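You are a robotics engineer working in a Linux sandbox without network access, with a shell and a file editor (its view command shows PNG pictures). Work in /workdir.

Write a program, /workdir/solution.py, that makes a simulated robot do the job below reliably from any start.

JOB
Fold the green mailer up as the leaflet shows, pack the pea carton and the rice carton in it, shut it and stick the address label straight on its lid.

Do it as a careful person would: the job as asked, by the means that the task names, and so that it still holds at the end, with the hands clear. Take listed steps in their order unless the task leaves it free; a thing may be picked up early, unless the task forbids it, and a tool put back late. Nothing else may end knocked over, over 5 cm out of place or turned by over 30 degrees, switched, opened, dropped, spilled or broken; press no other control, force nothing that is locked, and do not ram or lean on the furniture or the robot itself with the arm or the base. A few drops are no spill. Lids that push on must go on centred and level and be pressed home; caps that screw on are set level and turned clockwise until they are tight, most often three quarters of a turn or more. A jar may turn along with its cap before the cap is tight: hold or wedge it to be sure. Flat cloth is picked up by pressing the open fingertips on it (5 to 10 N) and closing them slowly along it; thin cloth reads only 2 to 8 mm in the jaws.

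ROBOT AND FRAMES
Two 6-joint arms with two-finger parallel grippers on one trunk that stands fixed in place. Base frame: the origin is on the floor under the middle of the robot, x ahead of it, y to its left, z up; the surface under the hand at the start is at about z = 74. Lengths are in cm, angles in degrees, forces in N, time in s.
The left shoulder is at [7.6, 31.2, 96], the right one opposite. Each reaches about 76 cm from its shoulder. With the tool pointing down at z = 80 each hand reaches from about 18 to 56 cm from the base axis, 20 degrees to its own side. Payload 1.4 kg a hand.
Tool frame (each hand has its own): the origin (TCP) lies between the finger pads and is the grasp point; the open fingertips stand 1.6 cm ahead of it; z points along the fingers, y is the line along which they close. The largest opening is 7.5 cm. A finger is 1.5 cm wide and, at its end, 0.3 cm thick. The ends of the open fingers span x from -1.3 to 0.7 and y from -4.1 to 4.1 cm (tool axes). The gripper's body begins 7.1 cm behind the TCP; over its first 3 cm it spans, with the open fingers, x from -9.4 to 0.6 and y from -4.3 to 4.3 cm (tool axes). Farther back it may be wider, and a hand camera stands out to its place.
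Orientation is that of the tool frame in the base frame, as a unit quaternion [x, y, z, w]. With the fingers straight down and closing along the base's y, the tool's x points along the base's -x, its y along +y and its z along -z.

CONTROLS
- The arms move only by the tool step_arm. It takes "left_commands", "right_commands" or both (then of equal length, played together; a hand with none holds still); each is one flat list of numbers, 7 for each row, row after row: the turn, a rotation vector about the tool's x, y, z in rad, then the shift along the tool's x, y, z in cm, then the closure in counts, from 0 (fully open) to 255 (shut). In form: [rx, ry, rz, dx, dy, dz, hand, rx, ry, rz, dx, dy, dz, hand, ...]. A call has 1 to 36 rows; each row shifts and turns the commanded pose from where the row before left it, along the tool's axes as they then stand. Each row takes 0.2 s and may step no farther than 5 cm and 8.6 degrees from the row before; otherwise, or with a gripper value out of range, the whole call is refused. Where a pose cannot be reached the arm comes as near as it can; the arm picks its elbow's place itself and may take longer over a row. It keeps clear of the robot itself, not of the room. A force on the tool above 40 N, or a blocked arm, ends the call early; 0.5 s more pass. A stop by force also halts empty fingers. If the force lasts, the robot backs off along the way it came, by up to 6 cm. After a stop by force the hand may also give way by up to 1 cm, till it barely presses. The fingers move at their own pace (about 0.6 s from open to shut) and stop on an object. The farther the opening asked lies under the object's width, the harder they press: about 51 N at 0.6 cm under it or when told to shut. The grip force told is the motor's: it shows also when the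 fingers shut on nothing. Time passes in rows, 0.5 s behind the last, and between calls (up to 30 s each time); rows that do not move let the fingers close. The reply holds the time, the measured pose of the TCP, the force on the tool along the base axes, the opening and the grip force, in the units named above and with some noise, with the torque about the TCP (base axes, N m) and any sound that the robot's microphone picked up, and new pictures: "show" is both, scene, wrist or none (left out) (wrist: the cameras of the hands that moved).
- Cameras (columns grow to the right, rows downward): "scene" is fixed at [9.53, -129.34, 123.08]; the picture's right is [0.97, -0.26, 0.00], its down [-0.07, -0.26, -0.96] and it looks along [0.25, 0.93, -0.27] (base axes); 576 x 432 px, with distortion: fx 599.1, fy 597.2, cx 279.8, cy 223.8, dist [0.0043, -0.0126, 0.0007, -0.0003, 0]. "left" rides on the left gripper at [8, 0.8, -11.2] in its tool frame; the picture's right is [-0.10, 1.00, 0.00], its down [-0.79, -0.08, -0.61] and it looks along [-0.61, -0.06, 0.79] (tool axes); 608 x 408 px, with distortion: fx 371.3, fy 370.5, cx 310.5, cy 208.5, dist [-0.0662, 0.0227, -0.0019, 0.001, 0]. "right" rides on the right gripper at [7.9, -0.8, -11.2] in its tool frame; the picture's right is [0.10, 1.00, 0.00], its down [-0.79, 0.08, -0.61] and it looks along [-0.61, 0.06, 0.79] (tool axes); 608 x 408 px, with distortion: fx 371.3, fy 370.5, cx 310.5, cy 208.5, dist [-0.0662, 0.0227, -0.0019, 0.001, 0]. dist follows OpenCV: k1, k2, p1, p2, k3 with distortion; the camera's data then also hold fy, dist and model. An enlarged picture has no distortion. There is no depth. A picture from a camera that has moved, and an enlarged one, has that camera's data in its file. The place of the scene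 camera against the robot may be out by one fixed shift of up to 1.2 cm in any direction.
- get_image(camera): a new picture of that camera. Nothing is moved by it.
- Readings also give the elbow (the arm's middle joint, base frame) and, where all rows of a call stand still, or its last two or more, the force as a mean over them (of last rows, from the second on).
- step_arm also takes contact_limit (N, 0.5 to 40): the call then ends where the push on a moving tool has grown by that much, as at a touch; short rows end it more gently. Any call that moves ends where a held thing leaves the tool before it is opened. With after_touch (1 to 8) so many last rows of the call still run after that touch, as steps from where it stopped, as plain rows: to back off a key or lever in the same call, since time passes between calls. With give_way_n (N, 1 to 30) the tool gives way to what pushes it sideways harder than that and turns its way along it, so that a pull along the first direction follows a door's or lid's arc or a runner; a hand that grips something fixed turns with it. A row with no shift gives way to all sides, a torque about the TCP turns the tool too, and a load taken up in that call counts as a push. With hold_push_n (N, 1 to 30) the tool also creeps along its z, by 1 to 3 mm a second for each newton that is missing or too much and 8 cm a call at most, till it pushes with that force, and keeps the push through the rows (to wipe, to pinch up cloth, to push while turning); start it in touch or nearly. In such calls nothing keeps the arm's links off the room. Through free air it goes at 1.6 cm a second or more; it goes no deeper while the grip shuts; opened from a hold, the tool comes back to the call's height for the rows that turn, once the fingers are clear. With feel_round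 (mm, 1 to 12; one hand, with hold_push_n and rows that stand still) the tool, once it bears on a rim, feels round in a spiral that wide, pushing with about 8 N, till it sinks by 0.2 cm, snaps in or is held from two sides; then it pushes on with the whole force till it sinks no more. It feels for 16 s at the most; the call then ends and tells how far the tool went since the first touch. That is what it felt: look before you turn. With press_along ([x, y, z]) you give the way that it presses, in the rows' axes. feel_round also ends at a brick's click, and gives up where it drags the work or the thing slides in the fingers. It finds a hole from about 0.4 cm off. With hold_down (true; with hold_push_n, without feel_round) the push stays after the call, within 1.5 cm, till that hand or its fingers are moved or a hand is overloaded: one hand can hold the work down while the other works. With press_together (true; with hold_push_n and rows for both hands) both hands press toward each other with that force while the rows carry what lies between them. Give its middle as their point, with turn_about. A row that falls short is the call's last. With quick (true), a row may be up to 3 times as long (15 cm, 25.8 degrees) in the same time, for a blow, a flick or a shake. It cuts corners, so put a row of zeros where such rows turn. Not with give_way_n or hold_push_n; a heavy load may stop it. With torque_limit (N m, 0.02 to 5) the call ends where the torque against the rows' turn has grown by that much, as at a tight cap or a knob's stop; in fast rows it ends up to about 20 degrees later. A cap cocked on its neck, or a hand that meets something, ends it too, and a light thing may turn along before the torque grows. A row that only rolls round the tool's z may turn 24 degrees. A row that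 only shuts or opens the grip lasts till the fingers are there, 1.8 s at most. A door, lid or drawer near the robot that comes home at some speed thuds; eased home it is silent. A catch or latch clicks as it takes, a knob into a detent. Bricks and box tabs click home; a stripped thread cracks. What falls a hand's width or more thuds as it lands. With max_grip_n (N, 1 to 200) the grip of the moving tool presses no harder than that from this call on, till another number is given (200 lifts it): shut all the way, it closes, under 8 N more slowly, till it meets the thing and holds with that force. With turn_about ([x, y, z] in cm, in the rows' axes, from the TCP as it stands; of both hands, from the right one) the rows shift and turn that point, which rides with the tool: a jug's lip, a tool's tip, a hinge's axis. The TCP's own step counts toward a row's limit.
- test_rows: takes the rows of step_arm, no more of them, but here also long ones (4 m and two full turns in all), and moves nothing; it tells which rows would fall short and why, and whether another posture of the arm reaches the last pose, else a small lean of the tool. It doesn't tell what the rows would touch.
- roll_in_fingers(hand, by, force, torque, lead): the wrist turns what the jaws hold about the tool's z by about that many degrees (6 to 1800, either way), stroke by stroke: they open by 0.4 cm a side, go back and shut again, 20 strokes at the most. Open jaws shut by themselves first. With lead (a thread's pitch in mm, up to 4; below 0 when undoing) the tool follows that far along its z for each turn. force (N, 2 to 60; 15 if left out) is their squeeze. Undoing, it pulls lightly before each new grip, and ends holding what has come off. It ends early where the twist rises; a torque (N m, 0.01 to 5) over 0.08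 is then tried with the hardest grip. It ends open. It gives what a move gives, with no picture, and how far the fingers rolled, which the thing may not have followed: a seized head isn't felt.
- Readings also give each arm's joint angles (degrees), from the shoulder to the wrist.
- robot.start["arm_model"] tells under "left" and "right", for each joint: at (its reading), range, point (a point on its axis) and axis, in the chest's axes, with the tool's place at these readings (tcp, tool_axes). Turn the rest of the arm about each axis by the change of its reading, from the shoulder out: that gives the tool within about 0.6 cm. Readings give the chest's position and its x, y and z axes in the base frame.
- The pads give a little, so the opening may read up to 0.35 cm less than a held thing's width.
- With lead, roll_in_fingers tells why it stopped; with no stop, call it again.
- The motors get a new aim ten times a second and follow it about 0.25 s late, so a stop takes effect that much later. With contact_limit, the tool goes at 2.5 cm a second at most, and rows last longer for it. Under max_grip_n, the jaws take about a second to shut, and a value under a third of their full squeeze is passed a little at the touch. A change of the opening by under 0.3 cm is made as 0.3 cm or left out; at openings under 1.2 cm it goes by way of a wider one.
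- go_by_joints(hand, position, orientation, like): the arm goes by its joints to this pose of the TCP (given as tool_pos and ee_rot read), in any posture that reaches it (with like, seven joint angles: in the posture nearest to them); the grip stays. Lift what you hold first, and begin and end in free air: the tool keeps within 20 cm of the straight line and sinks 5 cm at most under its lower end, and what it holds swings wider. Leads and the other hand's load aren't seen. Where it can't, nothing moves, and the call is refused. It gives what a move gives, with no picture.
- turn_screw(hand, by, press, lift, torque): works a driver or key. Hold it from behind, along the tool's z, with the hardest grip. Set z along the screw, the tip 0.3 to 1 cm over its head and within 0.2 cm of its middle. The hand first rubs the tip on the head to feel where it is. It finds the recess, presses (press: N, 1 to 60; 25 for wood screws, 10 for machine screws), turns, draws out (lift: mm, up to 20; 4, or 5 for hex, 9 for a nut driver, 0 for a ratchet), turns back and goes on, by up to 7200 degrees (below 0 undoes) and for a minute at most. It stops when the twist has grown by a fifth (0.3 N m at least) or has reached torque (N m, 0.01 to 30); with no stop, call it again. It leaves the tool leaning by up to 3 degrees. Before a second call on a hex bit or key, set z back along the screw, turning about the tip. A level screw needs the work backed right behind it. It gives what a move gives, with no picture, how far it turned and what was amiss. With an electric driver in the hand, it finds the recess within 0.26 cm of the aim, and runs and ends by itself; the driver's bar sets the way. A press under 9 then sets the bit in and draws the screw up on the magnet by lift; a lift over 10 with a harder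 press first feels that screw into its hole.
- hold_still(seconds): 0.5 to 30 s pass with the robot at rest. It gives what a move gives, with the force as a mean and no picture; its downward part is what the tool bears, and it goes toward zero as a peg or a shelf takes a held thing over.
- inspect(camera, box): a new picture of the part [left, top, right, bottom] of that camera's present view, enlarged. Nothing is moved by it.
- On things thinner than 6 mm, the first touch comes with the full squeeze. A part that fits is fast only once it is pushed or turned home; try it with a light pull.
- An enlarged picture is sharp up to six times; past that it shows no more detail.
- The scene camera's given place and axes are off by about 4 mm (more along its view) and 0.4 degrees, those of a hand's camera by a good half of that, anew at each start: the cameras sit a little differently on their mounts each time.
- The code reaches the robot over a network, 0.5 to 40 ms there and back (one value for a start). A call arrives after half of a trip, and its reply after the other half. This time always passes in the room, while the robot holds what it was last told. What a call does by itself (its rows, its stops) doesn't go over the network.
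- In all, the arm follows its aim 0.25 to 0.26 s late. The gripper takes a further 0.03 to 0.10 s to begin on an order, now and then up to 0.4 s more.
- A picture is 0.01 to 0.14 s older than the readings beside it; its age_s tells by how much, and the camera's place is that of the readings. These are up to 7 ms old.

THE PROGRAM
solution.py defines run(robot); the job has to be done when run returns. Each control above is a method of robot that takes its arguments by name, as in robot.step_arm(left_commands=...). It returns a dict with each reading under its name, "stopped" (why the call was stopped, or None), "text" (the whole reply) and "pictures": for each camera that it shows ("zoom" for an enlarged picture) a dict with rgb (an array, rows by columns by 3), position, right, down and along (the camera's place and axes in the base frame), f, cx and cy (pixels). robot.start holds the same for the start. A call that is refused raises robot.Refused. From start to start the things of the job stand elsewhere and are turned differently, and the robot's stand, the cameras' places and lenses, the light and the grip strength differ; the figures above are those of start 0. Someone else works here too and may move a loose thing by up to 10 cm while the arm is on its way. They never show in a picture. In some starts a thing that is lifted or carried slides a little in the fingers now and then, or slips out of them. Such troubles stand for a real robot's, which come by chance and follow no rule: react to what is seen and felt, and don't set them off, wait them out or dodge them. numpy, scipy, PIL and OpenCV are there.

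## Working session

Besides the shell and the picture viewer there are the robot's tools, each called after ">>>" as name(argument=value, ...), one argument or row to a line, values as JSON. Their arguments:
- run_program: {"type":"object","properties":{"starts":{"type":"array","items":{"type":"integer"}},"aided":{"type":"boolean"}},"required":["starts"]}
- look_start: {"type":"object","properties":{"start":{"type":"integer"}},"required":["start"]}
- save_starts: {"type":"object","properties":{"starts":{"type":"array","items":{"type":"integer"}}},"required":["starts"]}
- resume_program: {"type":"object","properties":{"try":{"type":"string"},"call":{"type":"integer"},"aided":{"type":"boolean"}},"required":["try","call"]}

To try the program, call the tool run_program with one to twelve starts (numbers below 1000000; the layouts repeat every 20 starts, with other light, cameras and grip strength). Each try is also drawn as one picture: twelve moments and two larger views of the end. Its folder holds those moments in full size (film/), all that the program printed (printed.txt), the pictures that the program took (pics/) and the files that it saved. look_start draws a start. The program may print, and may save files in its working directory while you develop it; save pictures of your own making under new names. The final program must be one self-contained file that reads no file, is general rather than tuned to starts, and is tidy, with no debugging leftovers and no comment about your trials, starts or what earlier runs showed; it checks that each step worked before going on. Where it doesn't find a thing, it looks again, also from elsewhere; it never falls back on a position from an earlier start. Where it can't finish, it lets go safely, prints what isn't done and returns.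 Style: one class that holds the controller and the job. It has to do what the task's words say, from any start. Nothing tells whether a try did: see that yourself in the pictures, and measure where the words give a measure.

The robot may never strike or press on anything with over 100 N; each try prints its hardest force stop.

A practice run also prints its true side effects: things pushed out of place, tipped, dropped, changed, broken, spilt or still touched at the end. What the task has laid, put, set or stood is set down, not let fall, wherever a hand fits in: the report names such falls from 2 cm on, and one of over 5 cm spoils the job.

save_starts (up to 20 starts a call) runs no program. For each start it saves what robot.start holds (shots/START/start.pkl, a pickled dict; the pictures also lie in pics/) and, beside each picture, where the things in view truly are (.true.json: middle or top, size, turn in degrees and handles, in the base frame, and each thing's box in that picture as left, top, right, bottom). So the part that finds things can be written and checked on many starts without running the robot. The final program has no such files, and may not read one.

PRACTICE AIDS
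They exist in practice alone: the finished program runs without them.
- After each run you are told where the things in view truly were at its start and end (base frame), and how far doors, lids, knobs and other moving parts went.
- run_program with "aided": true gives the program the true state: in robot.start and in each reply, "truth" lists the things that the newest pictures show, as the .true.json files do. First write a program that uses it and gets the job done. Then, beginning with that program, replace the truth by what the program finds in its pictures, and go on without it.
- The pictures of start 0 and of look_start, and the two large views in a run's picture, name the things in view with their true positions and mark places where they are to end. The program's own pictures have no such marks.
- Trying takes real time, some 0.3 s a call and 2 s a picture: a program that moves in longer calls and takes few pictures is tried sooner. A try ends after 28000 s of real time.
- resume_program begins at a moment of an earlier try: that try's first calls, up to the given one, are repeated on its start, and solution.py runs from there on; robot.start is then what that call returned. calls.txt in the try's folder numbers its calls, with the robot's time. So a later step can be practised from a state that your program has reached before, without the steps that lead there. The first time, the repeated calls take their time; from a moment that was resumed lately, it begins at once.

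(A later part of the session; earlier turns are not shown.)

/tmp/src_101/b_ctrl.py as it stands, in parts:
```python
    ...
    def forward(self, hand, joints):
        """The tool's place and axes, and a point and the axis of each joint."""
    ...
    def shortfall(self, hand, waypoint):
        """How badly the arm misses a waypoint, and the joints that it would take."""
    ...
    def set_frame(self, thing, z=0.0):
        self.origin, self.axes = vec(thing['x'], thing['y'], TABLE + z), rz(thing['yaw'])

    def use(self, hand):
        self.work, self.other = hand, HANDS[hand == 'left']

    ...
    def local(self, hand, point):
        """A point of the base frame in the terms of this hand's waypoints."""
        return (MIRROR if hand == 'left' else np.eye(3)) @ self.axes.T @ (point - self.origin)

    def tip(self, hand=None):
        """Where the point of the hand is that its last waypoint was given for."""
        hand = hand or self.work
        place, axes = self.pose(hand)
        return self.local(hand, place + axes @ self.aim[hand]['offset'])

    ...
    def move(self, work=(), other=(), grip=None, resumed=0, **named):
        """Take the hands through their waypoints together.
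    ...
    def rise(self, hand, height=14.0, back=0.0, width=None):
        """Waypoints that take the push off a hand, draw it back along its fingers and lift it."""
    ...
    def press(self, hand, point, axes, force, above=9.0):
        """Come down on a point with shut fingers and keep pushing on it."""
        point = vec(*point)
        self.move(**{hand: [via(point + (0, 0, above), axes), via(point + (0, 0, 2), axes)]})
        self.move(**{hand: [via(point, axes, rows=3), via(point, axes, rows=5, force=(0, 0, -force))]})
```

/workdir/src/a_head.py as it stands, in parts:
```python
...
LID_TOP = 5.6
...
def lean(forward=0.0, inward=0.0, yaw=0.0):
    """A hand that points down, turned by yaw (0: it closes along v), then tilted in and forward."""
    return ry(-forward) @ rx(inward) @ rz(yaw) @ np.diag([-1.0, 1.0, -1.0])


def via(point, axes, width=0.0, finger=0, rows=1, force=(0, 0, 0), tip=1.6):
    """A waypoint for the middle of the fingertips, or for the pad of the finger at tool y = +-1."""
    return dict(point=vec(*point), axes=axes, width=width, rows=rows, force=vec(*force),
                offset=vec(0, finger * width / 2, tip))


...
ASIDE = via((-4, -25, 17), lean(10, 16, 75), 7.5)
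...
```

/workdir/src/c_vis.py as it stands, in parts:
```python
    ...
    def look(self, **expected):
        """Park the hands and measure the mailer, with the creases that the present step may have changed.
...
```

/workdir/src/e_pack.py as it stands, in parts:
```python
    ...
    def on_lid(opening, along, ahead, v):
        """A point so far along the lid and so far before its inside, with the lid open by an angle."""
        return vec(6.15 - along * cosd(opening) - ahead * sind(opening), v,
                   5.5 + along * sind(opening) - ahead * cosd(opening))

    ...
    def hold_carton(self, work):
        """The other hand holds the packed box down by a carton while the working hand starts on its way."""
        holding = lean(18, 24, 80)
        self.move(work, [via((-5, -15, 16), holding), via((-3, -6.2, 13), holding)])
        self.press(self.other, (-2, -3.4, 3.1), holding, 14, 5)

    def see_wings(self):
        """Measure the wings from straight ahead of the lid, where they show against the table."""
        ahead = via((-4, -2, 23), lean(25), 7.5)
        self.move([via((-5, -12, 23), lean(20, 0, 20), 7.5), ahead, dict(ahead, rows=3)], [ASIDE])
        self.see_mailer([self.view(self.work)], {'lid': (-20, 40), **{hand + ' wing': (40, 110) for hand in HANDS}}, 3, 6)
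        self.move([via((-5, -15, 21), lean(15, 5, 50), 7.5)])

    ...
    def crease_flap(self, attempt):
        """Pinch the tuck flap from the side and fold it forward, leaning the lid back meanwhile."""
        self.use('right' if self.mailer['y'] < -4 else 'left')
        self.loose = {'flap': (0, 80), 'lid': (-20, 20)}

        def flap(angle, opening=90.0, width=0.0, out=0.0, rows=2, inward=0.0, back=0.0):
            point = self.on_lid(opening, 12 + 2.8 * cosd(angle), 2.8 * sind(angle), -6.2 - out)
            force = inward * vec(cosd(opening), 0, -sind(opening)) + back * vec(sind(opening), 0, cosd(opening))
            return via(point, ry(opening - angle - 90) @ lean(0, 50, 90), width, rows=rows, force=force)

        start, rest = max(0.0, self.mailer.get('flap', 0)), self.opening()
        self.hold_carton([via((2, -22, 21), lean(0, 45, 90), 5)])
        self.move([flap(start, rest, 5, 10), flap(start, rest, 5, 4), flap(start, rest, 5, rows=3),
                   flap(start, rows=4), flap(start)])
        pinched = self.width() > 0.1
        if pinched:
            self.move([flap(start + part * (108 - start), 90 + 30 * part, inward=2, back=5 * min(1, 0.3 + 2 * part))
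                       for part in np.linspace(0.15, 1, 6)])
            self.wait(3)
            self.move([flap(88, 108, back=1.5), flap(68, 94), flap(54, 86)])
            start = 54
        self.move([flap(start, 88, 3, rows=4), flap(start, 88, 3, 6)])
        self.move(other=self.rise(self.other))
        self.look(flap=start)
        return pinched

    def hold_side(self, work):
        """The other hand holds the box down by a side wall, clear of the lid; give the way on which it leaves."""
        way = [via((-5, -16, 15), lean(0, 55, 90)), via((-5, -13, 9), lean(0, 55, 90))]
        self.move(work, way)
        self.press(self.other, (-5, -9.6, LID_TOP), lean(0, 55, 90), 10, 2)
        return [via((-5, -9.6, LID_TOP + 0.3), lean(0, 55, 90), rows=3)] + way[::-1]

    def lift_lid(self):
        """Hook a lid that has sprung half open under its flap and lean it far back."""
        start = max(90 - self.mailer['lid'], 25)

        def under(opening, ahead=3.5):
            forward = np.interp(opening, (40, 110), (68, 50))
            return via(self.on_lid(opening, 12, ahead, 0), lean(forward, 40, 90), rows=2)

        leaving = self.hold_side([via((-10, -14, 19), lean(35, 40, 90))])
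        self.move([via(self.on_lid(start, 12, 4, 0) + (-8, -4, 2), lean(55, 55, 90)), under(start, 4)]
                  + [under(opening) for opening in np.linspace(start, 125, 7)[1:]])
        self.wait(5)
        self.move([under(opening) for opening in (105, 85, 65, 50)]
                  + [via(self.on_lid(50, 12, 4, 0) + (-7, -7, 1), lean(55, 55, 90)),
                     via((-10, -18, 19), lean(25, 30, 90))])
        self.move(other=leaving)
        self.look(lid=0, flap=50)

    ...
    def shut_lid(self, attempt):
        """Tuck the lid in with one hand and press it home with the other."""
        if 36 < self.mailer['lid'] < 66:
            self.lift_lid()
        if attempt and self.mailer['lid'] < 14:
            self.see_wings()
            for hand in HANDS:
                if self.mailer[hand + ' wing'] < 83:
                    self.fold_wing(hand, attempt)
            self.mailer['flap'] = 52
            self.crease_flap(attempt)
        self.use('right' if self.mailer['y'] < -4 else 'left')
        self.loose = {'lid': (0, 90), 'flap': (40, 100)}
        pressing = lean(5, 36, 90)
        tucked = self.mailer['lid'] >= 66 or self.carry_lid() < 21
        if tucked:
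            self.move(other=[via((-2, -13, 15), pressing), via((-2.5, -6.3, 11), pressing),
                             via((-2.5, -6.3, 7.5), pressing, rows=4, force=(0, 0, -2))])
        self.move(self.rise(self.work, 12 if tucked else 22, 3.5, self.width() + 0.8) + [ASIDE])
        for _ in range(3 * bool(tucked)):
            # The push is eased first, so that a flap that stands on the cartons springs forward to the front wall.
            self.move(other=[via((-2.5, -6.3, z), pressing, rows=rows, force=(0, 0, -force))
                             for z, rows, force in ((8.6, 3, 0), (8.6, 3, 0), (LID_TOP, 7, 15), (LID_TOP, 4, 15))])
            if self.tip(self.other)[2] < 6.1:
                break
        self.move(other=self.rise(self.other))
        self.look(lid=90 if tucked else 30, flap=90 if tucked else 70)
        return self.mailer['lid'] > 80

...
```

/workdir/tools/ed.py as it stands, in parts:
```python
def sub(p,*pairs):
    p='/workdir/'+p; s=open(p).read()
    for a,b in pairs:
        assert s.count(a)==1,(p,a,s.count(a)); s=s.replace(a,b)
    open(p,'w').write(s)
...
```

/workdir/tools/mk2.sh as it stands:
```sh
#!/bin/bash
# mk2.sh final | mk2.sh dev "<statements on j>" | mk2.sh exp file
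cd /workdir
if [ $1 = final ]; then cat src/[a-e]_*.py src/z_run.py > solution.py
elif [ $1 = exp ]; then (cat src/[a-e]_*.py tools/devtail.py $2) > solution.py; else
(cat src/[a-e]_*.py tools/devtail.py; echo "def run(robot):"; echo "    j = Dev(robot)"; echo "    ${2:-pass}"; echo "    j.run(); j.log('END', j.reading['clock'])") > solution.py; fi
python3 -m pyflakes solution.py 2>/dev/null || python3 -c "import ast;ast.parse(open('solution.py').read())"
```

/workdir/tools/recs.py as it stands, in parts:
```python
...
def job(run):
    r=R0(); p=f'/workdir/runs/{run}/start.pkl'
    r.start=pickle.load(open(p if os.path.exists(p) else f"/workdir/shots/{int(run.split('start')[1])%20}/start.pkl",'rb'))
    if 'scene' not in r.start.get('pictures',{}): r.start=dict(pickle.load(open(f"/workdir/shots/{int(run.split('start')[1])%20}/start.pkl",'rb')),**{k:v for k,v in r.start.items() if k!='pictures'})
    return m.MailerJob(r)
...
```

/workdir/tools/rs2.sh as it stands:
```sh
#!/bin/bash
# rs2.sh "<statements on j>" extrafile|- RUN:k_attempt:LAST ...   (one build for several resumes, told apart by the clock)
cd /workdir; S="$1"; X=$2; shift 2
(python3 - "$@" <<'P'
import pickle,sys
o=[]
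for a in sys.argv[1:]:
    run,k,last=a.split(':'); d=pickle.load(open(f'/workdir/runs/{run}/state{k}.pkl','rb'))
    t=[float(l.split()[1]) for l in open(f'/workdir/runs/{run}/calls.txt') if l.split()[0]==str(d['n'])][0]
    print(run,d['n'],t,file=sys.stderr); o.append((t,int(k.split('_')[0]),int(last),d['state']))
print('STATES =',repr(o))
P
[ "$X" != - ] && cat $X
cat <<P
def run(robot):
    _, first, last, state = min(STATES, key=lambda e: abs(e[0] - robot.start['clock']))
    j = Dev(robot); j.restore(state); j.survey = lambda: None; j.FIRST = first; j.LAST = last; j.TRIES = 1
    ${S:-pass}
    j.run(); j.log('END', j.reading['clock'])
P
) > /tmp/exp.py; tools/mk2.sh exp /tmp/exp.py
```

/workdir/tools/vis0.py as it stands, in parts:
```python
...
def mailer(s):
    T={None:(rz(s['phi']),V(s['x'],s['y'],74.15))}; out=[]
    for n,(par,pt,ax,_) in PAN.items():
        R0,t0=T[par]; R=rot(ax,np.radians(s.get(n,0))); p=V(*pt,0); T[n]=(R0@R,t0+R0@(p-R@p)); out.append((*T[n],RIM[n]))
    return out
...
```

```bash
cd /workdir; sed -n '/def drag/,/def place_blank/p' src/d_fold.py; sed -n '/def in_base/,/def shortfall/p' src/b_ctrl.py | head -40; sed -n '/def rise/,/def press/p' src/b_ctrl.py; sed -n '/^def lean/,/^class/p' src/a_head.py
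```

```text
    def drag(self, x, y, push=13.0):
        """Press on both ends of the blank and slide it to (x, y), square to the robot."""
        start, yaw = vec(self.mailer['x'], self.mailer['y'], TABLE), self.mailer['yaw']
        end_yaw = yaw - np.clip(1.08 * yaw, -65, 65)
        self.set_frame(dict(x=0, y=0, yaw=0))
        begin, shift, axes = {}, {}, {}
        lid_stands = float(self.mailer.get('back', 0) > 70)
        for hand, side in zip(HANDS, (1, -1)):
            spot = vec(side * np.clip(yaw / 6, -3.5, 3.5) - lid_stands, side * 18.3, 0.3)
            begin[hand] = start + rz(yaw) @ spot
            shift[hand] = vec(x, y, TABLE) + rz(end_yaw) @ spot - begin[hand]
            tilt = vec(3 - np.clip(3 * (29 - begin[hand][0]), 0, 18), 4) + lid_stands * vec(6, 5)
            for point in (begin[hand], begin[hand] + shift[hand]):
                way = (self.local(hand, point) - self.local(hand, self.chain[hand]['points'][0]))[:2]
                tilt += way / np.linalg.norm(way) * np.clip(2.2 * (np.linalg.norm(way) - 47), 0, 45) / 2
            axes[hand] = lean(*tilt, 90)

        def at(hand, point, up=0.0, rows=1, force=(0, 0, 0)):
            return via(self.local(hand, point) + (0, 0, up), axes[hand], rows=rows,
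                       force=self.local(hand, self.origin + force))

        def tips():
            return {hand: vec(*self.local(hand, self.origin + self.tip(hand))[:2], TABLE + 0.3) for hand in HANDS}

        down = vec(0, 0, -push)
        self.move(**{hand: [at(hand, begin[hand], 15), at(hand, begin[hand], 2)] for hand in HANDS})
        self.move(**{hand: [at(hand, begin[hand], rows=3), at(hand, begin[hand], rows=4, force=down)]
                     for hand in HANDS})
        goal = {hand: tip + shift[hand] for hand, tip in tips().items()}
        friction = dict.fromkeys(HANDS, 0.5)
        for _ in range(45):
            now = tips()
            middle, span, wanted = sum(now.values()) / 2, now['left'] - now['right'], goal['left'] - goal['right']
            angle = np.arctan2(np.cross(span, wanted)[2], span @ wanted)
            way = {hand: sum(goal.values()) / 2 - middle + angle * np.cross((0, 0, 1), now[hand] - middle)
                   for hand in HANDS}
            length = {hand: np.linalg.norm(way[hand]) + 1e-6 for hand in HANDS}
            far = max(length.values())
            if far < 0.9:
                break
            part = min(1, 2 / far)
            self.move(**{hand: [at(hand, now[hand] + part * way[hand], rows=3, force=down + friction[hand] * push
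                                   * way[hand] / max(length[hand], far / 2))] for hand in HANDS})
            for hand, tip in tips().items():
                missing = 0.6 * part * length[hand] + 0.2 - (tip - now[hand]) @ way[hand] / length[hand]
                friction[hand] = np.clip(friction[hand] + 0.06 * missing, 0.3, 0.9)
        self.move(**{hand: [at(hand, tip, rows=3, force=down), at(hand, tip, rows=2), at(hand, tip, 4, rows=2),
                            at(hand, tip, 14)] for hand, tip in tips().items()})
        self.mailer.update(x=x, y=y, yaw=end_yaw)

    def place_blank(self, attempt):
    def in_base(self, hand, waypoint):
        if 'place' in waypoint:
            return waypoint
        side = MIRROR if hand == 'left' else np.eye(3)
        axes, offset = self.axes @ side @ waypoint['axes'] @ side, side @ waypoint['offset']
        return dict(waypoint, axes=axes, offset=offset, force=self.axes @ side @ waypoint['force'],
                    place=self.origin + self.axes @ side @ waypoint['point'] - axes @ offset)

    def local(self, hand, point):
        """A point of the base frame in the terms of this hand's waypoints."""
        return (MIRROR if hand == 'left' else np.eye(3)) @ self.axes.T @ (point - self.origin)

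    def tip(self, hand=None):
        """Where the point of the hand is that its last waypoint was given for."""
        hand = hand or self.work
        place, axes = self.pose(hand)
        return self.local(hand, place + axes @ self.aim[hand]['offset'])

    def width(self, hand=None):
        return self.reading[(hand or self.work) + '_width']

    def restart(self, hand, sent=None):
        """Plan on from where the hand stands."""
        place, axes = self.pose(hand)
        before = self.aim.get(hand, dict(width=self.width(hand), offset=vec(0, 0, 1.6)))
        self.aim[hand] = dict(before, place=place, axes=axes, force=np.zeros(3), rows=1)
        self.sent[hand] = sent or self.read_pose(hand)
        self.joints[hand] = self.last[hand] = self.read_joints(hand) + self.zeros(hand)
        self.lead[hand], self.friction[hand] = np.zeros(6), np.zeros(6)
        self.unsure.add(hand)

    def command(self, hand, goal):
        """The pose to ask for so that the soft arm comes to the goal and pushes with its force."""
        joints = self.inverse(hand, goal['place'], goal['axes'], self.joints[hand], self.lead[hand])[0]
        place, axes, points, joint_axes = self.forward(hand, joints)
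        levers = np.cross(joint_axes, place + axes @ goal['offset'] - points)
        spring = levers @ goal['force'] / 100 / STIFFNESS
        spring /= max(1, np.linalg.norm(spring @ levers) / 8.5, np.linalg.norm(spring @ joint_axes) / 0.26)
        self.friction[hand] = np.clip(self.friction[hand] + (joints + spring - self.last[hand]) / 0.007, -1, 1)
        self.joints[hand], self.last[hand] = joints, joints + spring
    def rise(self, hand, height=14.0, back=0.0, width=None):
        """Waypoints that take the push off a hand, draw it back along its fingers and lift it."""
        place, axes = self.pose(hand)
        here = dict(self.aim[hand], place=place, axes=axes, force=np.zeros(3), rows=3)
        here['width'] = here['width'] if width is None else width
        place = place - back * axes[:, 2] + vec(0, 0, 1.5)
        high = vec(place[0], place[1], max(place[2], TABLE + height))
        return [here, dict(here, place=place, rows=2), dict(here, place=high, rows=1)]

    def park(self):
        """Take both hands up beside the mailer, from where their cameras see it."""
        x, y, yaw = (self.mailer[key] for key in ('x', 'y', 'yaw'))
        self.set_frame(dict(x=np.clip(x, 36, 44), y=np.clip(y, -12, 12), yaw=np.clip(yaw, -8, 8)))
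        self.both([PARK])
        self.resync()
        self.set_frame(self.mailer)

    def retreat(self):
        """Let go of whatever is pinched and get clear of the work."""
        for _ in range(2):
            try:
                self.move(grip=200, **{hand: self.rise(hand, 19, 4, min(7.5, self.width(hand) + 1.5))
                                       for hand in HANDS})
                self.carrying = None
                return self.park()
            except (RuntimeError, self.robot.Refused):
                for hand in HANDS:
                    self.restart(hand)

    def press(self, hand, point, axes, force, above=9.0):
def lean(forward=0.0, inward=0.0, yaw=0.0):
    """A hand that points down, turned by yaw (0: it closes along v), then tilted in and forward."""
    return ry(-forward) @ rx(inward) @ rz(yaw) @ np.diag([-1.0, 1.0, -1.0])


def via(point, axes, width=0.0, finger=0, rows=1, force=(0, 0, 0), tip=1.6):
    """A waypoint for the middle of the fingertips, or for the pad of the finger at tool y = +-1."""
    return dict(point=vec(*point), axes=axes, width=width, rows=rows, force=vec(*force),
                offset=vec(0, finger * width / 2, tip))


def face(outline):
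    """The corners of a flat outline, points along its rim and the rim's direction at each."""
    corners = np.array([(u, v, 0) for u, v in outline], float)
    if np.cross(corners, np.roll(corners, -1, 0)).sum() < 0:
        corners = corners[::-1]
    points, along = [], []
    for a, b in zip(corners, np.roll(corners, -1, 0)):
        length = np.linalg.norm(b - a)
        count = max(1, round(length / 0.7))
        points += [a + (b - a) * (i + 0.5) / count for i in range(count)]
        along += [(b - a) / length] * count
    return corners, np.array(points), np.array(along)


def rectangle(u0, u1, v0, v1):
    return [(u0, v0), (u1, v0), (u1, v1), (u0, v1)]


def blank():
    """The mailer's panels, lying flat: name -> (parent, point on the crease, its axis, face)."""
    def both_halves(half):
        return face(half + [(u, -v) for u, v in half[::-1]])

    panels = {
        'base': (None, vec(6.15, 0, 0), (0, 1, 0), face(rectangle(-6.15, 6.15, -10.3, 10.3))),
        'front': ('base', vec(-6.15, 0, 0), (0, 1, 0),
                  both_halves([(-10.45, 0.4), (-10.8, 0.9), (-11.48, 1.15), (-11.48, 10), (-6.15, 10)])),
        'back': ('base', vec(6.15, 0, 0), (0, -1, 0), face(rectangle(6.15, 11.5, -10, 10))),
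        'lid': ('back', vec(11.5, 0, 0), (0, -1, 0), face(rectangle(11.5, 23.5, -9.3, 9.3))),
        'flap': ('lid', vec(23.5, 0, 0), (0, -1, 0),
                 both_halves([(28.15, 6.65), (27.42, 8.2), (26.1, 8.75), (23.5, 8.78)]))}
    ear = [(6.45, 10), (11.26, 10), (11.05, 13.3), (9.7, 15.78), (6.5, 15.79)]
    wing = [(11.82, 9.3), (22.8, 9.3), (21.26, 13.6), (16.76, 13.6), (14.15, 12.27), (12.36, 10.73)]
    for side, sign in (('left ', 1), ('right ', -1)):
        for name, parent, crease, outline in (
                ('back ear', 'back', 10, ear),
                ('front ear', 'front', 10, [(-u, v) for u, v in ear]),
                ('wall', 'base', 10.3, rectangle(-6.2, 6.2, 10.3, 15.7)),
                ('top', side + 'wall', 15.7, rectangle(-5.87, 5.87, 15.7, 16.3)),
                ('inner', side + 'top', 16.3, [(-5.86, 16.3), (5.86, 16.3), (5.58, 21.5), (-5.58, 21.5)]),
                ('wing', 'lid', 9.3, wing)):
            panels[side + name] = (parent, vec(0, sign * crease, 0), (sign, 0, 0),
                                   face([(u, sign * v) for u, v in outline]))
    return panels


PANELS = blank()
CARTON_FACES = [(axes, offset, face(rectangle(-a / 2, a / 2, -b / 2, b / 2))) for axes, offset, a, b in (
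    (np.eye(3), vec(0, 0, CARTON[2] / 2), CARTON[0], CARTON[1]),
    (rx(90), vec(0, CARTON[1] / 2, 0), CARTON[0], CARTON[2]),
    (rx(90), vec(0, -CARTON[1] / 2, 0), CARTON[0], CARTON[2]),
    (ry(90), vec(CARTON[0] / 2, 0, 0), CARTON[2], CARTON[1]),
    (ry(90), vec(-CARTON[0] / 2, 0, 0), CARTON[2], CARTON[1]))]
CONTENTS_FACE = face(rectangle(-5.2, 5.4, -7.8, 7.8))
# The label's origin is the middle of the line where its loose end bends.
LABEL_FACE = face(rectangle(0, 6.15, -5, 5))
LABEL_END = face(rectangle(-3.05, 0, -5, 5))

# Outlines of what stands beside the blank: round the label's origin, and round the middle of the two cartons.
FEEDER, FEEDER_BOARD = rectangle(-0.75, 11.25, -6, 6), rectangle(-5.85, 26.15, -8.5, 8.5)
GOODS_BOARD, GOODS_LIP = rectangle(-16, 16, -8.5, 8.5), rectangle(15, 16, -8.5, 8.5)
# How far out along v the blank and the hands go, over u: at the height of a board, of its lip and of the feeder.
SWEEP_LOW = (-14, -9, -5, 5, 9, 14), (16, 21.6, 23.3, 23.3, 21.6, 16)
SWEEP_MIDDLE = (-22, -14, -9, 1, 5, 14), (16, 23, 26, 26, 24.6, 16)
SWEEP_HIGH = (-24, -12, 16, 24), (20, 26.8, 26.8, 20)

# A twist about this axis of the label peels it off the feeder.
TWIST_AXIS = vec(0.63, 0.454, -0.63)

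# Where a hand waits: with its camera over the mailer, or out of the other hand's way.
PARK = via((-3, -19, 19), lean(8, 5, 80), 7.5)
ASIDE = via((-4, -25, 17), lean(10, 16, 75), 7.5)


class MailerJob:
```

```bash
cd /workdir; cat tools/recs.py | head -30; python3 - <<'E'
import pickle,numpy as np
for run,ns in (('106_start106',(32,33,34)),('107_start118',(5,6,7))):
    r=pickle.load(open(f'runs/{run}/rec.pkl','rb')) if False else None
    import sys; sys.path.insert(0,'tools')
E
python3 - <<'E'
import pickle
s=pickle.load(open('/workdir/shots/6/start.pkl','rb'))
m=s['arm_model']['right']
print(m.keys() if hasattr(m,'keys') else type(m))
print([j['range'] for j in m['joints']] if 'joints' in m else m)
E
```

```text
import sys,pickle,glob,types,re,os; sys.path.insert(0,'/workdir/tools')
import numpy as np, cv2
np.set_printoptions(precision=2,suppress=True,linewidth=200)
m=types.ModuleType('sol'); exec(''.join(open(f).read() for f in sorted(glob.glob('/workdir/src/[a-e]_*.py'))),m.__dict__)
def recs(run):
    o=[]; f=open(f'/workdir/runs/{run}/rec.pkl','rb')
    while 1:
        try: o.append(pickle.load(f))
        except EOFError: return o
class R0: 
    class Refused(Exception): pass
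def job(run):
    r=R0(); p=f'/workdir/runs/{run}/start.pkl'
    r.start=pickle.load(open(p if os.path.exists(p) else f"/workdir/shots/{int(run.split('start')[1])%20}/start.pkl",'rb'))
    if 'scene' not in r.start.get('pictures',{}): r.start=dict(pickle.load(open(f"/workdir/shots/{int(run.split('start')[1])%20}/start.pkl",'rb')),**{k:v for k,v in r.start.items() if k!='pictures'})
    return m.MailerJob(r)
def img(v): return cv2.imdecode(v['jpg'],1)[...,::-1]
def views(j,r,cal=True):
    if cal: j.edge=24 if r['step']!='survey' else None; j.calibration=r['cal'].copy(); j.covariance=r['cov'].copy(); j.gain=dict(r['gain'])
    o=[]
    for v in r['views']:
        j.reading=dict(j.reading,**v['reading']); w=j.view(v['camera'],dict(v['pic'],rgb=img(v))); w['rgb']=img(v); o.append(w)
    return o
def und(v,rec):
    p=rec['pic']; im=img(rec)
    return cv2.undistort(im,v['lens'],np.array(p['dist'],float)) if np.any(p.get('dist',0)) else im.copy()
def draw(j,v,rec,kind,state,col=(255,0,255),im=None):
    im=und(v,rec) if im is None else im
    for a,o,f in j.faces(kind,state): cv2.polylines(im,[j.project(v,f[0]@a.T+o).astype('i4')],True,col,1)
    return im
dict_keys(['at', 'range', 'point', 'axis', 'slides', 'tcp', 'tool_axes'])
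{'at': [44.52, 18.36, 0.0, 78.2, 83.98, 90.31, 44.45], 'range': [[-148.0, 173.0], [-88.0, 118.0], [0.0, 0.0], [2.0, 175.0], [-88.0, 88.0], [2.0, 178.0], [-118.0, 118.0]], 'point': [[6.0, -30.0, -4.09], [7.42, -28.6, 0.0], [7.42, -28.6, 0.0], [13.35, -22.77, 25.06], [31.2, -5.22, 28.22], [33.96, -2.5, 20.78], [31.14, -5.31, 17.29]], 'axis': [[0.0, 0.0, 1.0], [-0.7012, 0.713, 0.0], [0.0, 0.0, 0.0], [-0.7012, 0.713, 0.0], [-0.7012, 0.713, 0.0], [-0.713, -0.7011, 0.0093], [-0.0028, -0.0104, -0.9999]], 'slides': [False, False, False, False, False, False, False], 'tcp': [26.7, -5.45, 4.2], 'tool_axes': [[-1.0, -0.0012, 0.0028], [-0.0013, 0.9999, -0.0104], [-0.0028, -0.0104, -0.9999]]}
```

```bash
cd /workdir; python3 - <<'E'
import sys; sys.path.insert(0,'tools')
from recs import *
for run,st in (('101_start106',dict(x=40.7,y=-0.7,yaw=1)),('101_start118',dict(x=46.9,y=-4.5,yaw=-12))):
    j=job(run); j.set_frame(st)
    for ln in (55,44):
      for h in ('right','left'):
        s,q=j.shortfall(h,m.via((-5,-9.6,5.6),m.lean(0,ln,90))); 
        p,a,pts,_=j.forward(h,q)
        print(run,h,ln,round(s,2),np.degrees(q).round(0),'wrist',pts[-3:].round(0).tolist())
    for op in (90,70):
        pt=j.on_lid(op,11.3,3,-2)
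        for x in (41,43,45,47):
            j.set_frame(dict(st,x=x,yaw=0)); print(op,x,[round(j.shortfall(h,m.via(pt,m.lean(0,36,90),3.5,1))[0],2) for h in ('right','left')],end='; ')
        print()
E
```

```text
101_start106 right 55 0.0 [ 13.  24. 130.   9.  37. -69.] wrist [[34.0, -23.0, 101.0], [40.0, -22.0, 95.0], [36.0, -20.0, 92.0]]
101_start106 left 55 0.0 [ 17.  23. 133.   1.  39. -61.] wrist [[32.0, 22.0, 100.0], [39.0, 20.0, 95.0], [35.0, 18.0, 92.0]]
101_start106 right 44 0.0 [ 19.  21. 127.  15.  49. -66.] wrist [[34.0, -21.0, 103.0], [40.0, -19.0, 97.0], [36.0, -17.0, 93.0]]
101_start106 left 44 0.0 [ 22.  21. 129.  10.  50. -60.] wrist [[33.0, 19.0, 103.0], [39.0, 17.0, 97.0], [35.0, 16.0, 93.0]]
90 41 [np.float64(0.0), np.float64(0.0)]; 90 43 [np.float64(0.0), np.float64(0.0)]; 90 45 [np.float64(0.0), np.float64(0.0)]; 90 47 [np.float64(0.0), np.float64(0.0)]; 
70 41 [np.float64(0.0), np.float64(0.0)]; 70 43 [np.float64(0.0), np.float64(0.0)]; 70 45 [np.float64(0.0), np.float64(0.0)]; 70 47 [np.float64(0.0), np.float64(0.0)]; 
101_start118 right 55 0.0 [  9.  24. 131.  -3.  40. -56.] wrist [[34.0, -26.0, 100.0], [41.0, -24.0, 95.0], [38.0, -22.0, 92.0]]
101_start118 left 55 0.0 [ 16.  44.  93.  37.  35. -82.] wrist [[46.0, 18.0, 101.0], [50.0, 17.0, 94.0], [46.0, 15.0, 92.0]]
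101_start118 right 44 0.0 [ 14.  23. 126.   9.  51. -56.] wrist [[35.0, -23.0, 103.0], [42.0, -21.0, 97.0], [39.0, -20.0, 93.0]]
101_start118 left 44 0.0 [ 20.  42.  91.  39.  47. -79.] wrist [[45.0, 16.0, 103.0], [50.0, 14.0, 96.0], [45.0, 13.0, 93.0]]
90 41 [np.float64(0.0), np.float64(0.0)]; 90 43 [np.float64(0.0), np.float64(0.0)]; 90 45 [np.float64(0.0), np.float64(0.0)]; 90 47 [np.float64(0.0), np.float64(0.32)]; 
70 41 [np.float64(0.0), np.float64(0.0)]; 70 43 [np.float64(0.0), np.float64(0.0)]; 70 45 [np.float64(0.0), np.float64(0.0)]; 70 47 [np.float64(0.0), np.float64(0.0)]; 
```

```bash
cd /workdir; cat > /tmp/e1.py <<'E'
import sys; sys.path.insert(0,'tools')
from ed import *
sub('src/e_pack.py',
("""        way = [via((-5, -16, 15), lean(0, 55, 90)), via((-5, -13, 9), lean(0, 55, 90))]
        self.move(work, way)
        self.press(self.other, (-5, -9.6, LID_TOP), lean(0, 55, 90), 10, 2)
        return [via((-5, -9.6, LID_TOP + 0.3), lean(0, 55, 90), rows=3)] + way[::-1]
""","""        holding = lean(0, 58)
        way = [via((-5, -16, 16), holding), via((-5, -12.5, 9), holding)]
        self.move(work, way)
        self.press(self.other, (-5, -9.2, LID_TOP), holding, 10, 2)
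        return [via((-5, -9.2, LID_TOP + 0.3), holding, rows=3)] + way[::-1]

    def pull_box(self):
        \"\"\"Slide a packed box that has been pushed away back into reach, by a carton.\"\"\"
        x = max(40.5, self.edge + 9)
        self.hold_carton([ASIDE])
        end = self.tip(self.other) + self.local(self.other, self.origin + (x - self.mailer['x'], 0, 0))
        self.move(other=[via(end, HOLDING, rows=12, force=(-6, 0, -10))])
        self.move(other=self.rise(self.other))
        self.look(x=x)
"""),
("""        holding = lean(18, 24, 80)
        self.move(work, [via((-5, -15, 16), holding), via((-3, -6.2, 13), holding)])
        self.press(self.other, (-2, -3.4, 3.1), holding, 14, 5)
""","""        self.move(work, [via((-5, -15, 16), HOLDING), via((-3, -6.2, 13), HOLDING)])
        self.press(self.other, (-2, -3.4, 3.1), HOLDING, 14, 5)
"""),
("""        if 36 < self.mailer['lid'] < 66:
            self.lift_lid()
        if attempt and self.mailer['lid'] < 14:
            self.see_wings()
""","""        self.use('right' if self.mailer['y'] < -4 else 'left')
        if 36 < self.mailer['lid'] < 66:
            self.lift_lid()
        if attempt and self.mailer['lid'] < 14:
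            if self.mailer['x'] > 43.5:
                self.pull_box()
            self.see_wings()
"""),
("""        self.use('right' if self.mailer['y'] < -4 else 'left')
        self.loose = {'lid': (0, 90), 'flap': (40, 100)}
""","""        self.loose = {'lid': (0, 90), 'flap': (40, 100)}
"""),
("""        leaving = self.hold_side([via((-10, -14, 19), lean(35, 40, 90))])
""","""        self.loose = {'lid': (-20, 90), 'flap': (40, 100)}
        leaving = self.hold_side([via((-10, -14, 19), lean(35, 40, 90))])
"""))
sub('src/a_head.py',("""ASIDE = via((-4, -25, 17), lean(10, 16, 75), 7.5)
""","""ASIDE = via((-4, -25, 17), lean(10, 16, 75), 7.5)
# How a hand stands that presses on a packed carton.
HOLDING = lean(18, 24, 80)
"""))
E
python3 /tmp/e1.py; sed -n '/def look/,/def glance/p' src/c_vis.py; sed -n '/def see_mailer/,/def look/p' src/c_vis.py
```

```text
    def look(self, **expected):
        """Park the hands and measure the mailer, with the creases that the present step may have changed.

        Where it isn't seen, look again from higher up. A blank that has rocked back is tipped down again.
        Gives the views.
        """
        self.mailer.update(expected)
        self.park()
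        for higher in (None, via((-8, -16, 26), lean(0, 0, 20), 7.5), via((2, -22, 28), lean(10, 0, 60), 7.5), None):
            if higher:
                self.both([higher, dict(higher, rows=3)])
            views = [self.view(camera) for camera in SLOT]
            if not self.see_mailer(views, self.loose, *((21, 60) if higher else ())):
                continue
            if self.mailer['base'] < 5:
                return views
            pressing = lean(10, 20, 80)
            self.move(right=[via((1.5, -18.5, 9), pressing), via((1.5, -18.5, 0.3), pressing, rows=12),
                             via((1.5, -18.5, 0.3), pressing, rows=3, force=(0, 0, -3)),
                             via((1.5, -18.5, 3), pressing, rows=4)])
            self.park()
        raise RuntimeError('the mailer is not to be seen')

    def glance(self):
    def look_down_at(self, hand, x, y, z):
        """A view from this hand of a place on the table. The arm keeps away from the table's ends."""
        choices = []
        for yaw in range(0, 91, 30):
            self.set_frame(dict(x=x, y=y, yaw=yaw if hand == 'left' else -yaw))
            for back in (4.5, 9, 15):
                point = self.in_base(hand, via((-back, 0, 19.5 + z), lean(1.2 * (back - 4.5)), 7.5))
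                miss, joints = self.shortfall(hand, point)
                choices.append((miss + 0.005 * yaw + 0.1 * back + max(0, 0.9 - joints[2]) * 3
                                + 0.3 * max(0, abs(point['place'][1]) - 42), point))
        point = min(choices, key=lambda choice: choice[0])[1]
        self.move(**{hand: [point, dict(point, rows=4)]})
        return self.view(hand)

    def find(self, kind):
        """Look for a carton or the label: where it was last seen, then all over its side of the table."""
        hand, side, z = ('right', -1, FEEDER_TOP) if kind == 'label' else ('left', 1, 0.9 + CARTON[2] / 2)
        places = [(self.edge + ahead, side * y) for ahead, y in ((15, 38), (27, 34), (7, 36), (18, 50), (20, 20))]
        places[:0] = [(self.found[name]['x'], self.found[name]['y']) for name in (kind, 'pea' * (kind == 'rice'))
                      if name in self.found]
        for x, y in places:
            for _ in range(2):
                view = self.look_down_at(hand, x, y, z)
                patches = self.patches(view, kind, z)
                for patch in patches:
                    state = self.see_thing([view], kind, patch, True)
                    if state:
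                        self.found[kind] = state
                        return state
                if not patches:
                    break
                x, y = patches[0]['x'], np.clip(patches[0]['y'], -56, 52)
        raise RuntimeError(f'the {kind} is not to be seen')

    def find_table_edge(self, views):
        """The x of the table's front edge, where the warm wood ends."""
        xs = np.arange(12, 44, 0.25)
        grid = np.array([[(x, y, TABLE) for y in np.arange(-36, 37, 1.5)] for x in xs])
        steps = []
        for view in views:
            pixels = self.project(view, grid)
            warmth = self.sample(view['warmth'], pixels, np.nan)
            card = self.sample(view['greenness'], pixels) > 0
            gripper = (self.sample(view['light'], pixels) < 0.8) & (warmth < 0.15) & (pixels[..., 1] > 150)
            warmth[card | gripper] = np.nan
            steps.append(np.clip(warmth[6:] - warmth[:-6], -0.1, 0.1))
        steps = np.hstack(steps)
        score = np.nansum(steps, 1) / (np.isfinite(steps).sum(1) + 20)
        if score.max() < 0.025:
            return xs[0]
        return float(np.median(xs[3:-3][score > 0.8 * score.max()]))

    def see_mailer(self, views, angles, span=12, swing=30, learn=False):
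        """Update the mailer's pose, and the creases in angles (name -> least and greatest angle)."""
        if self.mailer.get('right inner', 0) > 60:
            contents = [(rz(self.mailer['yaw']), vec(self.mailer['x'], self.mailer['y'], TABLE + z), CONTENTS_FACE)
                        for z in (0.3, 3.1, LID_TOP)]
            for view in views:
                evidence = self.colours(view, 'mailer')[1]
                evidence[(self.silhouette(view, contents) > 0) & (evidence < 0)] = 0

        def score(state):
            return self.cover(views, 'mailer', state) @ (1, -1)

        guesses = [dict(self.mailer, base=0)]
        if 5 < self.mailer.get('back', 0) < 60:
            guesses.append(dict(self.mailer, base=self.mailer['back']))
        moved = max((self.locate(views, guess, span, swing) for guess in guesses), key=score)
        state = max(guesses, key=score)
        if np.hypot(moved['x'] - state['x'], moved['y'] - state['y']) > 2 or abs(moved['yaw'] - state['yaw']) > 7:
            state = max(state, moved, key=score)
        for name in 2 * list(angles):
            tried = np.r_[state.get(name, 0), np.arange(angles[name][0], angles[name][1] + 1, 10)]
            state[name] = max(tried, key=lambda angle: score(dict(state, **{name: angle}))
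                              - 0.04 * abs(angle - self.mailer.get(name, 0)))
        free = dict(x=5, y=5, yaw=10, **dict.fromkeys([*angles, *['base', 'back'] * bool(state['base'])], 10))
        state, _, agreeing = self.fit(views, 'mailer', state, free, learn)
        green, missing = self.cover(views, 'mailer', state)
        if agreeing <= 120 if learn else agreeing < 40 or missing > 0.4 * green:
            return False
        self.mailer = dict(state, yaw=(state['yaw'] + 180) % 360 - 180)
        self.set_frame(self.mailer)
        return True

    def look(self, **expected):
```

```bash
cd /workdir; tools/rs2.sh "j.TRIES=1; j.TRACE=True; exec('if first==14: j.succeeds=(lambda f: lambda s,a,n: f(s,a,n+1))(j.succeeds)')" - 101_start106:12_0:14 101_start118:14_1:15
```

```text
101_start106 264 598.0
101_start118 346 741.7
```

>>> resume_program(
  try="101_start106",
  call=264,
  aided=true,
)

```text
start 106: the program ran to its end; ended at 706 s after 57 calls; force stops 0; side effects: none; picture: runs/108_start106/film.png
truly, at the start (base frame, cm): green mailer middle [38.0, 4.1, 74.1], turned -94.0 degrees; pea carton middle [44.1, 50.2, 76.3], turned -154.0 degrees; green mailer inside top [38.4, 4.1, 74.3], turned -94.0 degrees; rice carton middle [48.4, 40.1, 76.3], turned -161.0 degrees; address label middle [34.8, -32.7, 82.4], turned -98.0 degrees; label feeder middle [38.5, -33.3, 78.6], turned -98.0 degrees; green mailer left front ear middle [30.3, 17.4, 74.1], turned to -0.0 degrees (shut 90.0, open 0.0); green mailer left inner wall middle [39.4, 23.0, 74.1], turned to 0.0 degrees (shut 90.0, open 0.0); green mailer left wall top middle [39.2, 20.0, 74.1], turned to 0.0 degrees (shut 90.0, open 0.0); green mailer left outer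 wall middle [39.0, 17.1, 74.1], turned to 0.0 degrees (shut 90.0, open 0.0); parcel label board middle [43.3, -34.0, 75.9], turned -98.0 degrees; green mailer left back ear middle [47.6, 16.1, 74.1], turned to 0.0 degrees (shut 90.0, open 0.0); green mailer front wall middle [29.2, 4.8, 74.1], turned to 0.0 degrees (shut 90.0, open 0.0); parcel goods board middle [46.3, 45.1, 75.9], turned -157.0 degrees; green mailer back wall middle [46.8, 3.4, 74.1], turned to -0.0 degrees (shut 90.0, open 0.0); green mailer left lid wing middle [56.4, 13.8, 74.1], turned to 0.0 degrees (shut 90.0, open 0.0)
truly, at the end (base frame, cm): address label middle [34.8, -32.7, 82.4], turned -98.0 degrees; green mailer right wall top middle [41.3, -10.8, 79.5], turned to 89.6 degrees (shut 90.0, open 0.0); green mailer left wall top middle [41.6, 9.2, 79.5], turned to 81.7 degrees (shut 90.0, open 0.0); green mailer right outer wall middle [41.3, -11.2, 76.8], turned to 89.5 degrees (shut 90.0, open 0.0); green mailer left outer wall middle [41.6, 9.5, 76.8], turned to 89.5 degrees (shut 90.0, open 0.0); green mailer right lid wing middle [41.3, -9.9, 77.3], turned to 93.0 degrees (shut 90.0, open 0.0); green mailer left lid wing middle [41.5, 8.3, 77.3], turned to 91.7 degrees (shut 90.0, open 0.0); green mailer right inner wall middle [41.3, -10.4, 76.9], turned to 89.6 degrees (shut 90.0, open 0.0); green mailer left inner wall middle [41.6, 8.8, 76.9], turned to 97.4 degrees (shut 90.0, open 0.0); label feeder middle [38.5, -33.3, 78.6], turned -98.0 degrees; green mailer lid middle [41.5, -0.8, 79.2], turned to 91.3 degrees (shut 90.0, open 0.0); parcel label board middle [43.3, -34.0, 75.9], turned -98.0 degrees; green mailer front wall middle [35.2, -0.7, 76.8], turned to 89.3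 degrees (shut 90.0, open 0.0); green mailer tuck flap middle [35.6, -0.7, 76.7], turned to 88.1 degrees (shut 90.0, open 0.0); green mailer back wall middle [47.5, -0.9, 76.8], turned to 90.9 degrees (shut 90.0, open 0.0); parcel goods board middle [46.3, 45.1, 75.9], turned -157.0 degrees
truly, parts that move: green mailer left front ear turns from 90 (shut) to 0 (open) degrees: -0 at the start, -0 to 89.5 on the way, 89.5 at the end; green mailer left inner wall turns from 90 (shut) to 0 (open) degrees: 0 at the start, 0 to 97.4 on the way, 97.4 at the end; green mailer left wall top turns from 90 (shut) to 0 (open) degrees: 0 at the start, 0 to 81.8 on the way, 81.7 at the end; green mailer left outer wall turns from 90 (shut) to 0 (open) degrees: 0 at the start, 0 to 89.5 on the way, 89.5 at the end; green mailer left back ear turns from 90 (shut) to 0 (open) degrees: 0 at the start, 0 to 89.6 on the way, 89.5 at the end; green mailer front wall turns from 90 (shut) to 0 (open) degrees: 0 at the start, 0 to 89.6 on the way, 89.3 at the end; green mailer back wall turns from 90 (shut) to 0 (open) degrees: -0 at the start, -0 to 91.5 on the way, 90.9 at the end; green mailer left lid wing turns from 90 (shut) to 0 (open) degrees: 0 at the start, 0 to 162.7 on the way, 91.7 at the end
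```

>>> resume_program(
  try="101_start118",
  call=346,
  aided=true,
)

```text
start 118: the program ran to its end; ended at 869 s after 60 calls; force stops 0; side effects: none; picture: runs/109_start118/film.png
truly, at the start (base frame, cm): green mailer middle [36.2, 0.7, 74.1], turned -134.0 degrees; pea carton middle [40.9, 46.4, 76.3], turned 170.0 degrees; green mailer inside top [36.5, 0.5, 74.3], turned -134.0 degrees; rice carton middle [38.4, 35.7, 76.3], turned 163.0 degrees; address label middle [31.6, -37.1, 82.4], turned -79.0 degrees; label feeder middle [35.2, -36.4, 78.6], turned -79.0 degrees; green mailer left front ear middle [38.9, 15.9, 74.1], turned to -0.0 degrees (shut 90.0, open 0.0); parcel label board middle [40.1, -35.4, 75.9], turned -79.0 degrees; green mailer front wall middle [29.9, 6.9, 74.1], turned to 0.0 degrees (shut 90.0, open 0.0); green mailer left outer wall middle [45.3, 10.1, 74.1], turned to 0.0 degrees (shut 90.0, open 0.0); green mailer left wall top middle [47.4, 12.2, 74.1], turned to 0.0 degrees (shut 90.0, open 0.0); green mailer left inner wall middle [49.4, 14.3, 74.1], turned to 0.0 degrees (shut 90.0, open 0.0); parcel goods board middle [39.6, 41.1, 75.9], turned 167.0 degrees; green mailer right lid wing middle [41.1, -19.5, 74.1], turned to 0.0 degrees (shut 90.0, open 0.0); green mailer left back ear middle [51.3, 3.8, 74.1], turned to 0.0 degrees (shut 90.0, open 0.0); green mailer right front ear middle [21.1, -2.3, 74.1], turned to -0.0 degrees (shut 90.0, open 0.0)
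truly, at the end (base frame, cm): green mailer middle [44.7, -4.2, 74.1], turned -102.0 degrees; pea carton middle [44.0, -7.5, 75.7], turned 166.0 degrees; green mailer inside top [45.0, -4.3, 74.3], turned -102.0 degrees; rice carton middle [45.0, 0.4, 75.7], turned 168.0 degrees; address label middle [31.6, -37.1, 82.4], turned -79.0 degrees; green mailer right lid wing middle [42.6, -13.1, 81.6], turned to 92.5 degrees (shut 90.0, open 0.0); green mailer left lid wing middle [46.6, 4.8, 81.6], turned to 90.1 degrees (shut 90.0, open 0.0); green mailer right wall top middle [42.5, -14.0, 79.5], turned to 90.3 degrees (shut 90.0, open 0.0); green mailer left wall top middle [46.8, 5.6, 79.5], turned to 87.1 degrees (shut 90.0, open 0.0); green mailer right outer wall middle [42.4, -14.3, 76.8], turned to 89.5 degrees (shut 90.0, open 0.0); green mailer left outer wall middle [46.9, 5.9, 76.8], turned to 89.5 degrees (shut 90.0, open 0.0); green mailer tuck flap middle [39.0, -2.9, 86.0], turned to 51.4 degrees (shut 90.0, open 0.0); label feeder middle [35.2, -36.4, 78.6], turned -79.0 degrees; green mailer lid middle [45.9, -4.4, 83.0], turned to 52.4 degrees (shut 90.0, open 0.0); parcel label board middle [40.1, -35.4, 75.9], turned -79.0 degrees; green mailer front wall middle [38.7, -2.8, 76.8], turned to 90.8 degrees (shut 90.0, open 0.0)
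truly, parts that move: green mailer left front ear turns from 90 (shut) to 0 (open) degrees: -0 at the start, -0 to 89.5 on the way, 89.5 at the end; green mailer front wall turns from 90 (shut) to 0 (open) degrees: 0 at the start, 0 to 91.5 on the way, 90.8 at the end; green mailer left outer wall turns from 90 (shut) to 0 (open) degrees: 0 at the start, 0 to 89.8 on the way, 89.5 at the end; green mailer left wall top turns from 90 (shut) to 0 (open) degrees: 0 at the start, 0 to 87.3 on the way, 87.1 at the end; green mailer left inner wall turns from 90 (shut) to 0 (open) degrees: 0 at the start, 0 to 92.1 on the way, 92.1 at the end; green mailer right lid wing turns from 90 (shut) to 0 (open) degrees: 0 at the start, 0 to 92.7 on the way, 92.5 at the end; green mailer left back ear turns from 90 (shut) to 0 (open) degrees: 0 at the start, 0 to 89.5 on the way, 89.5 at the end; green mailer right front ear turns from 90 (shut) to 0 (open) degrees: -0 at the start, -0 to 90 on the way, 89.5 at the end
FAILED shut_lid 1 58
Not finished: the lid is not shut (the step failed each time); the steps after that are not done.
```

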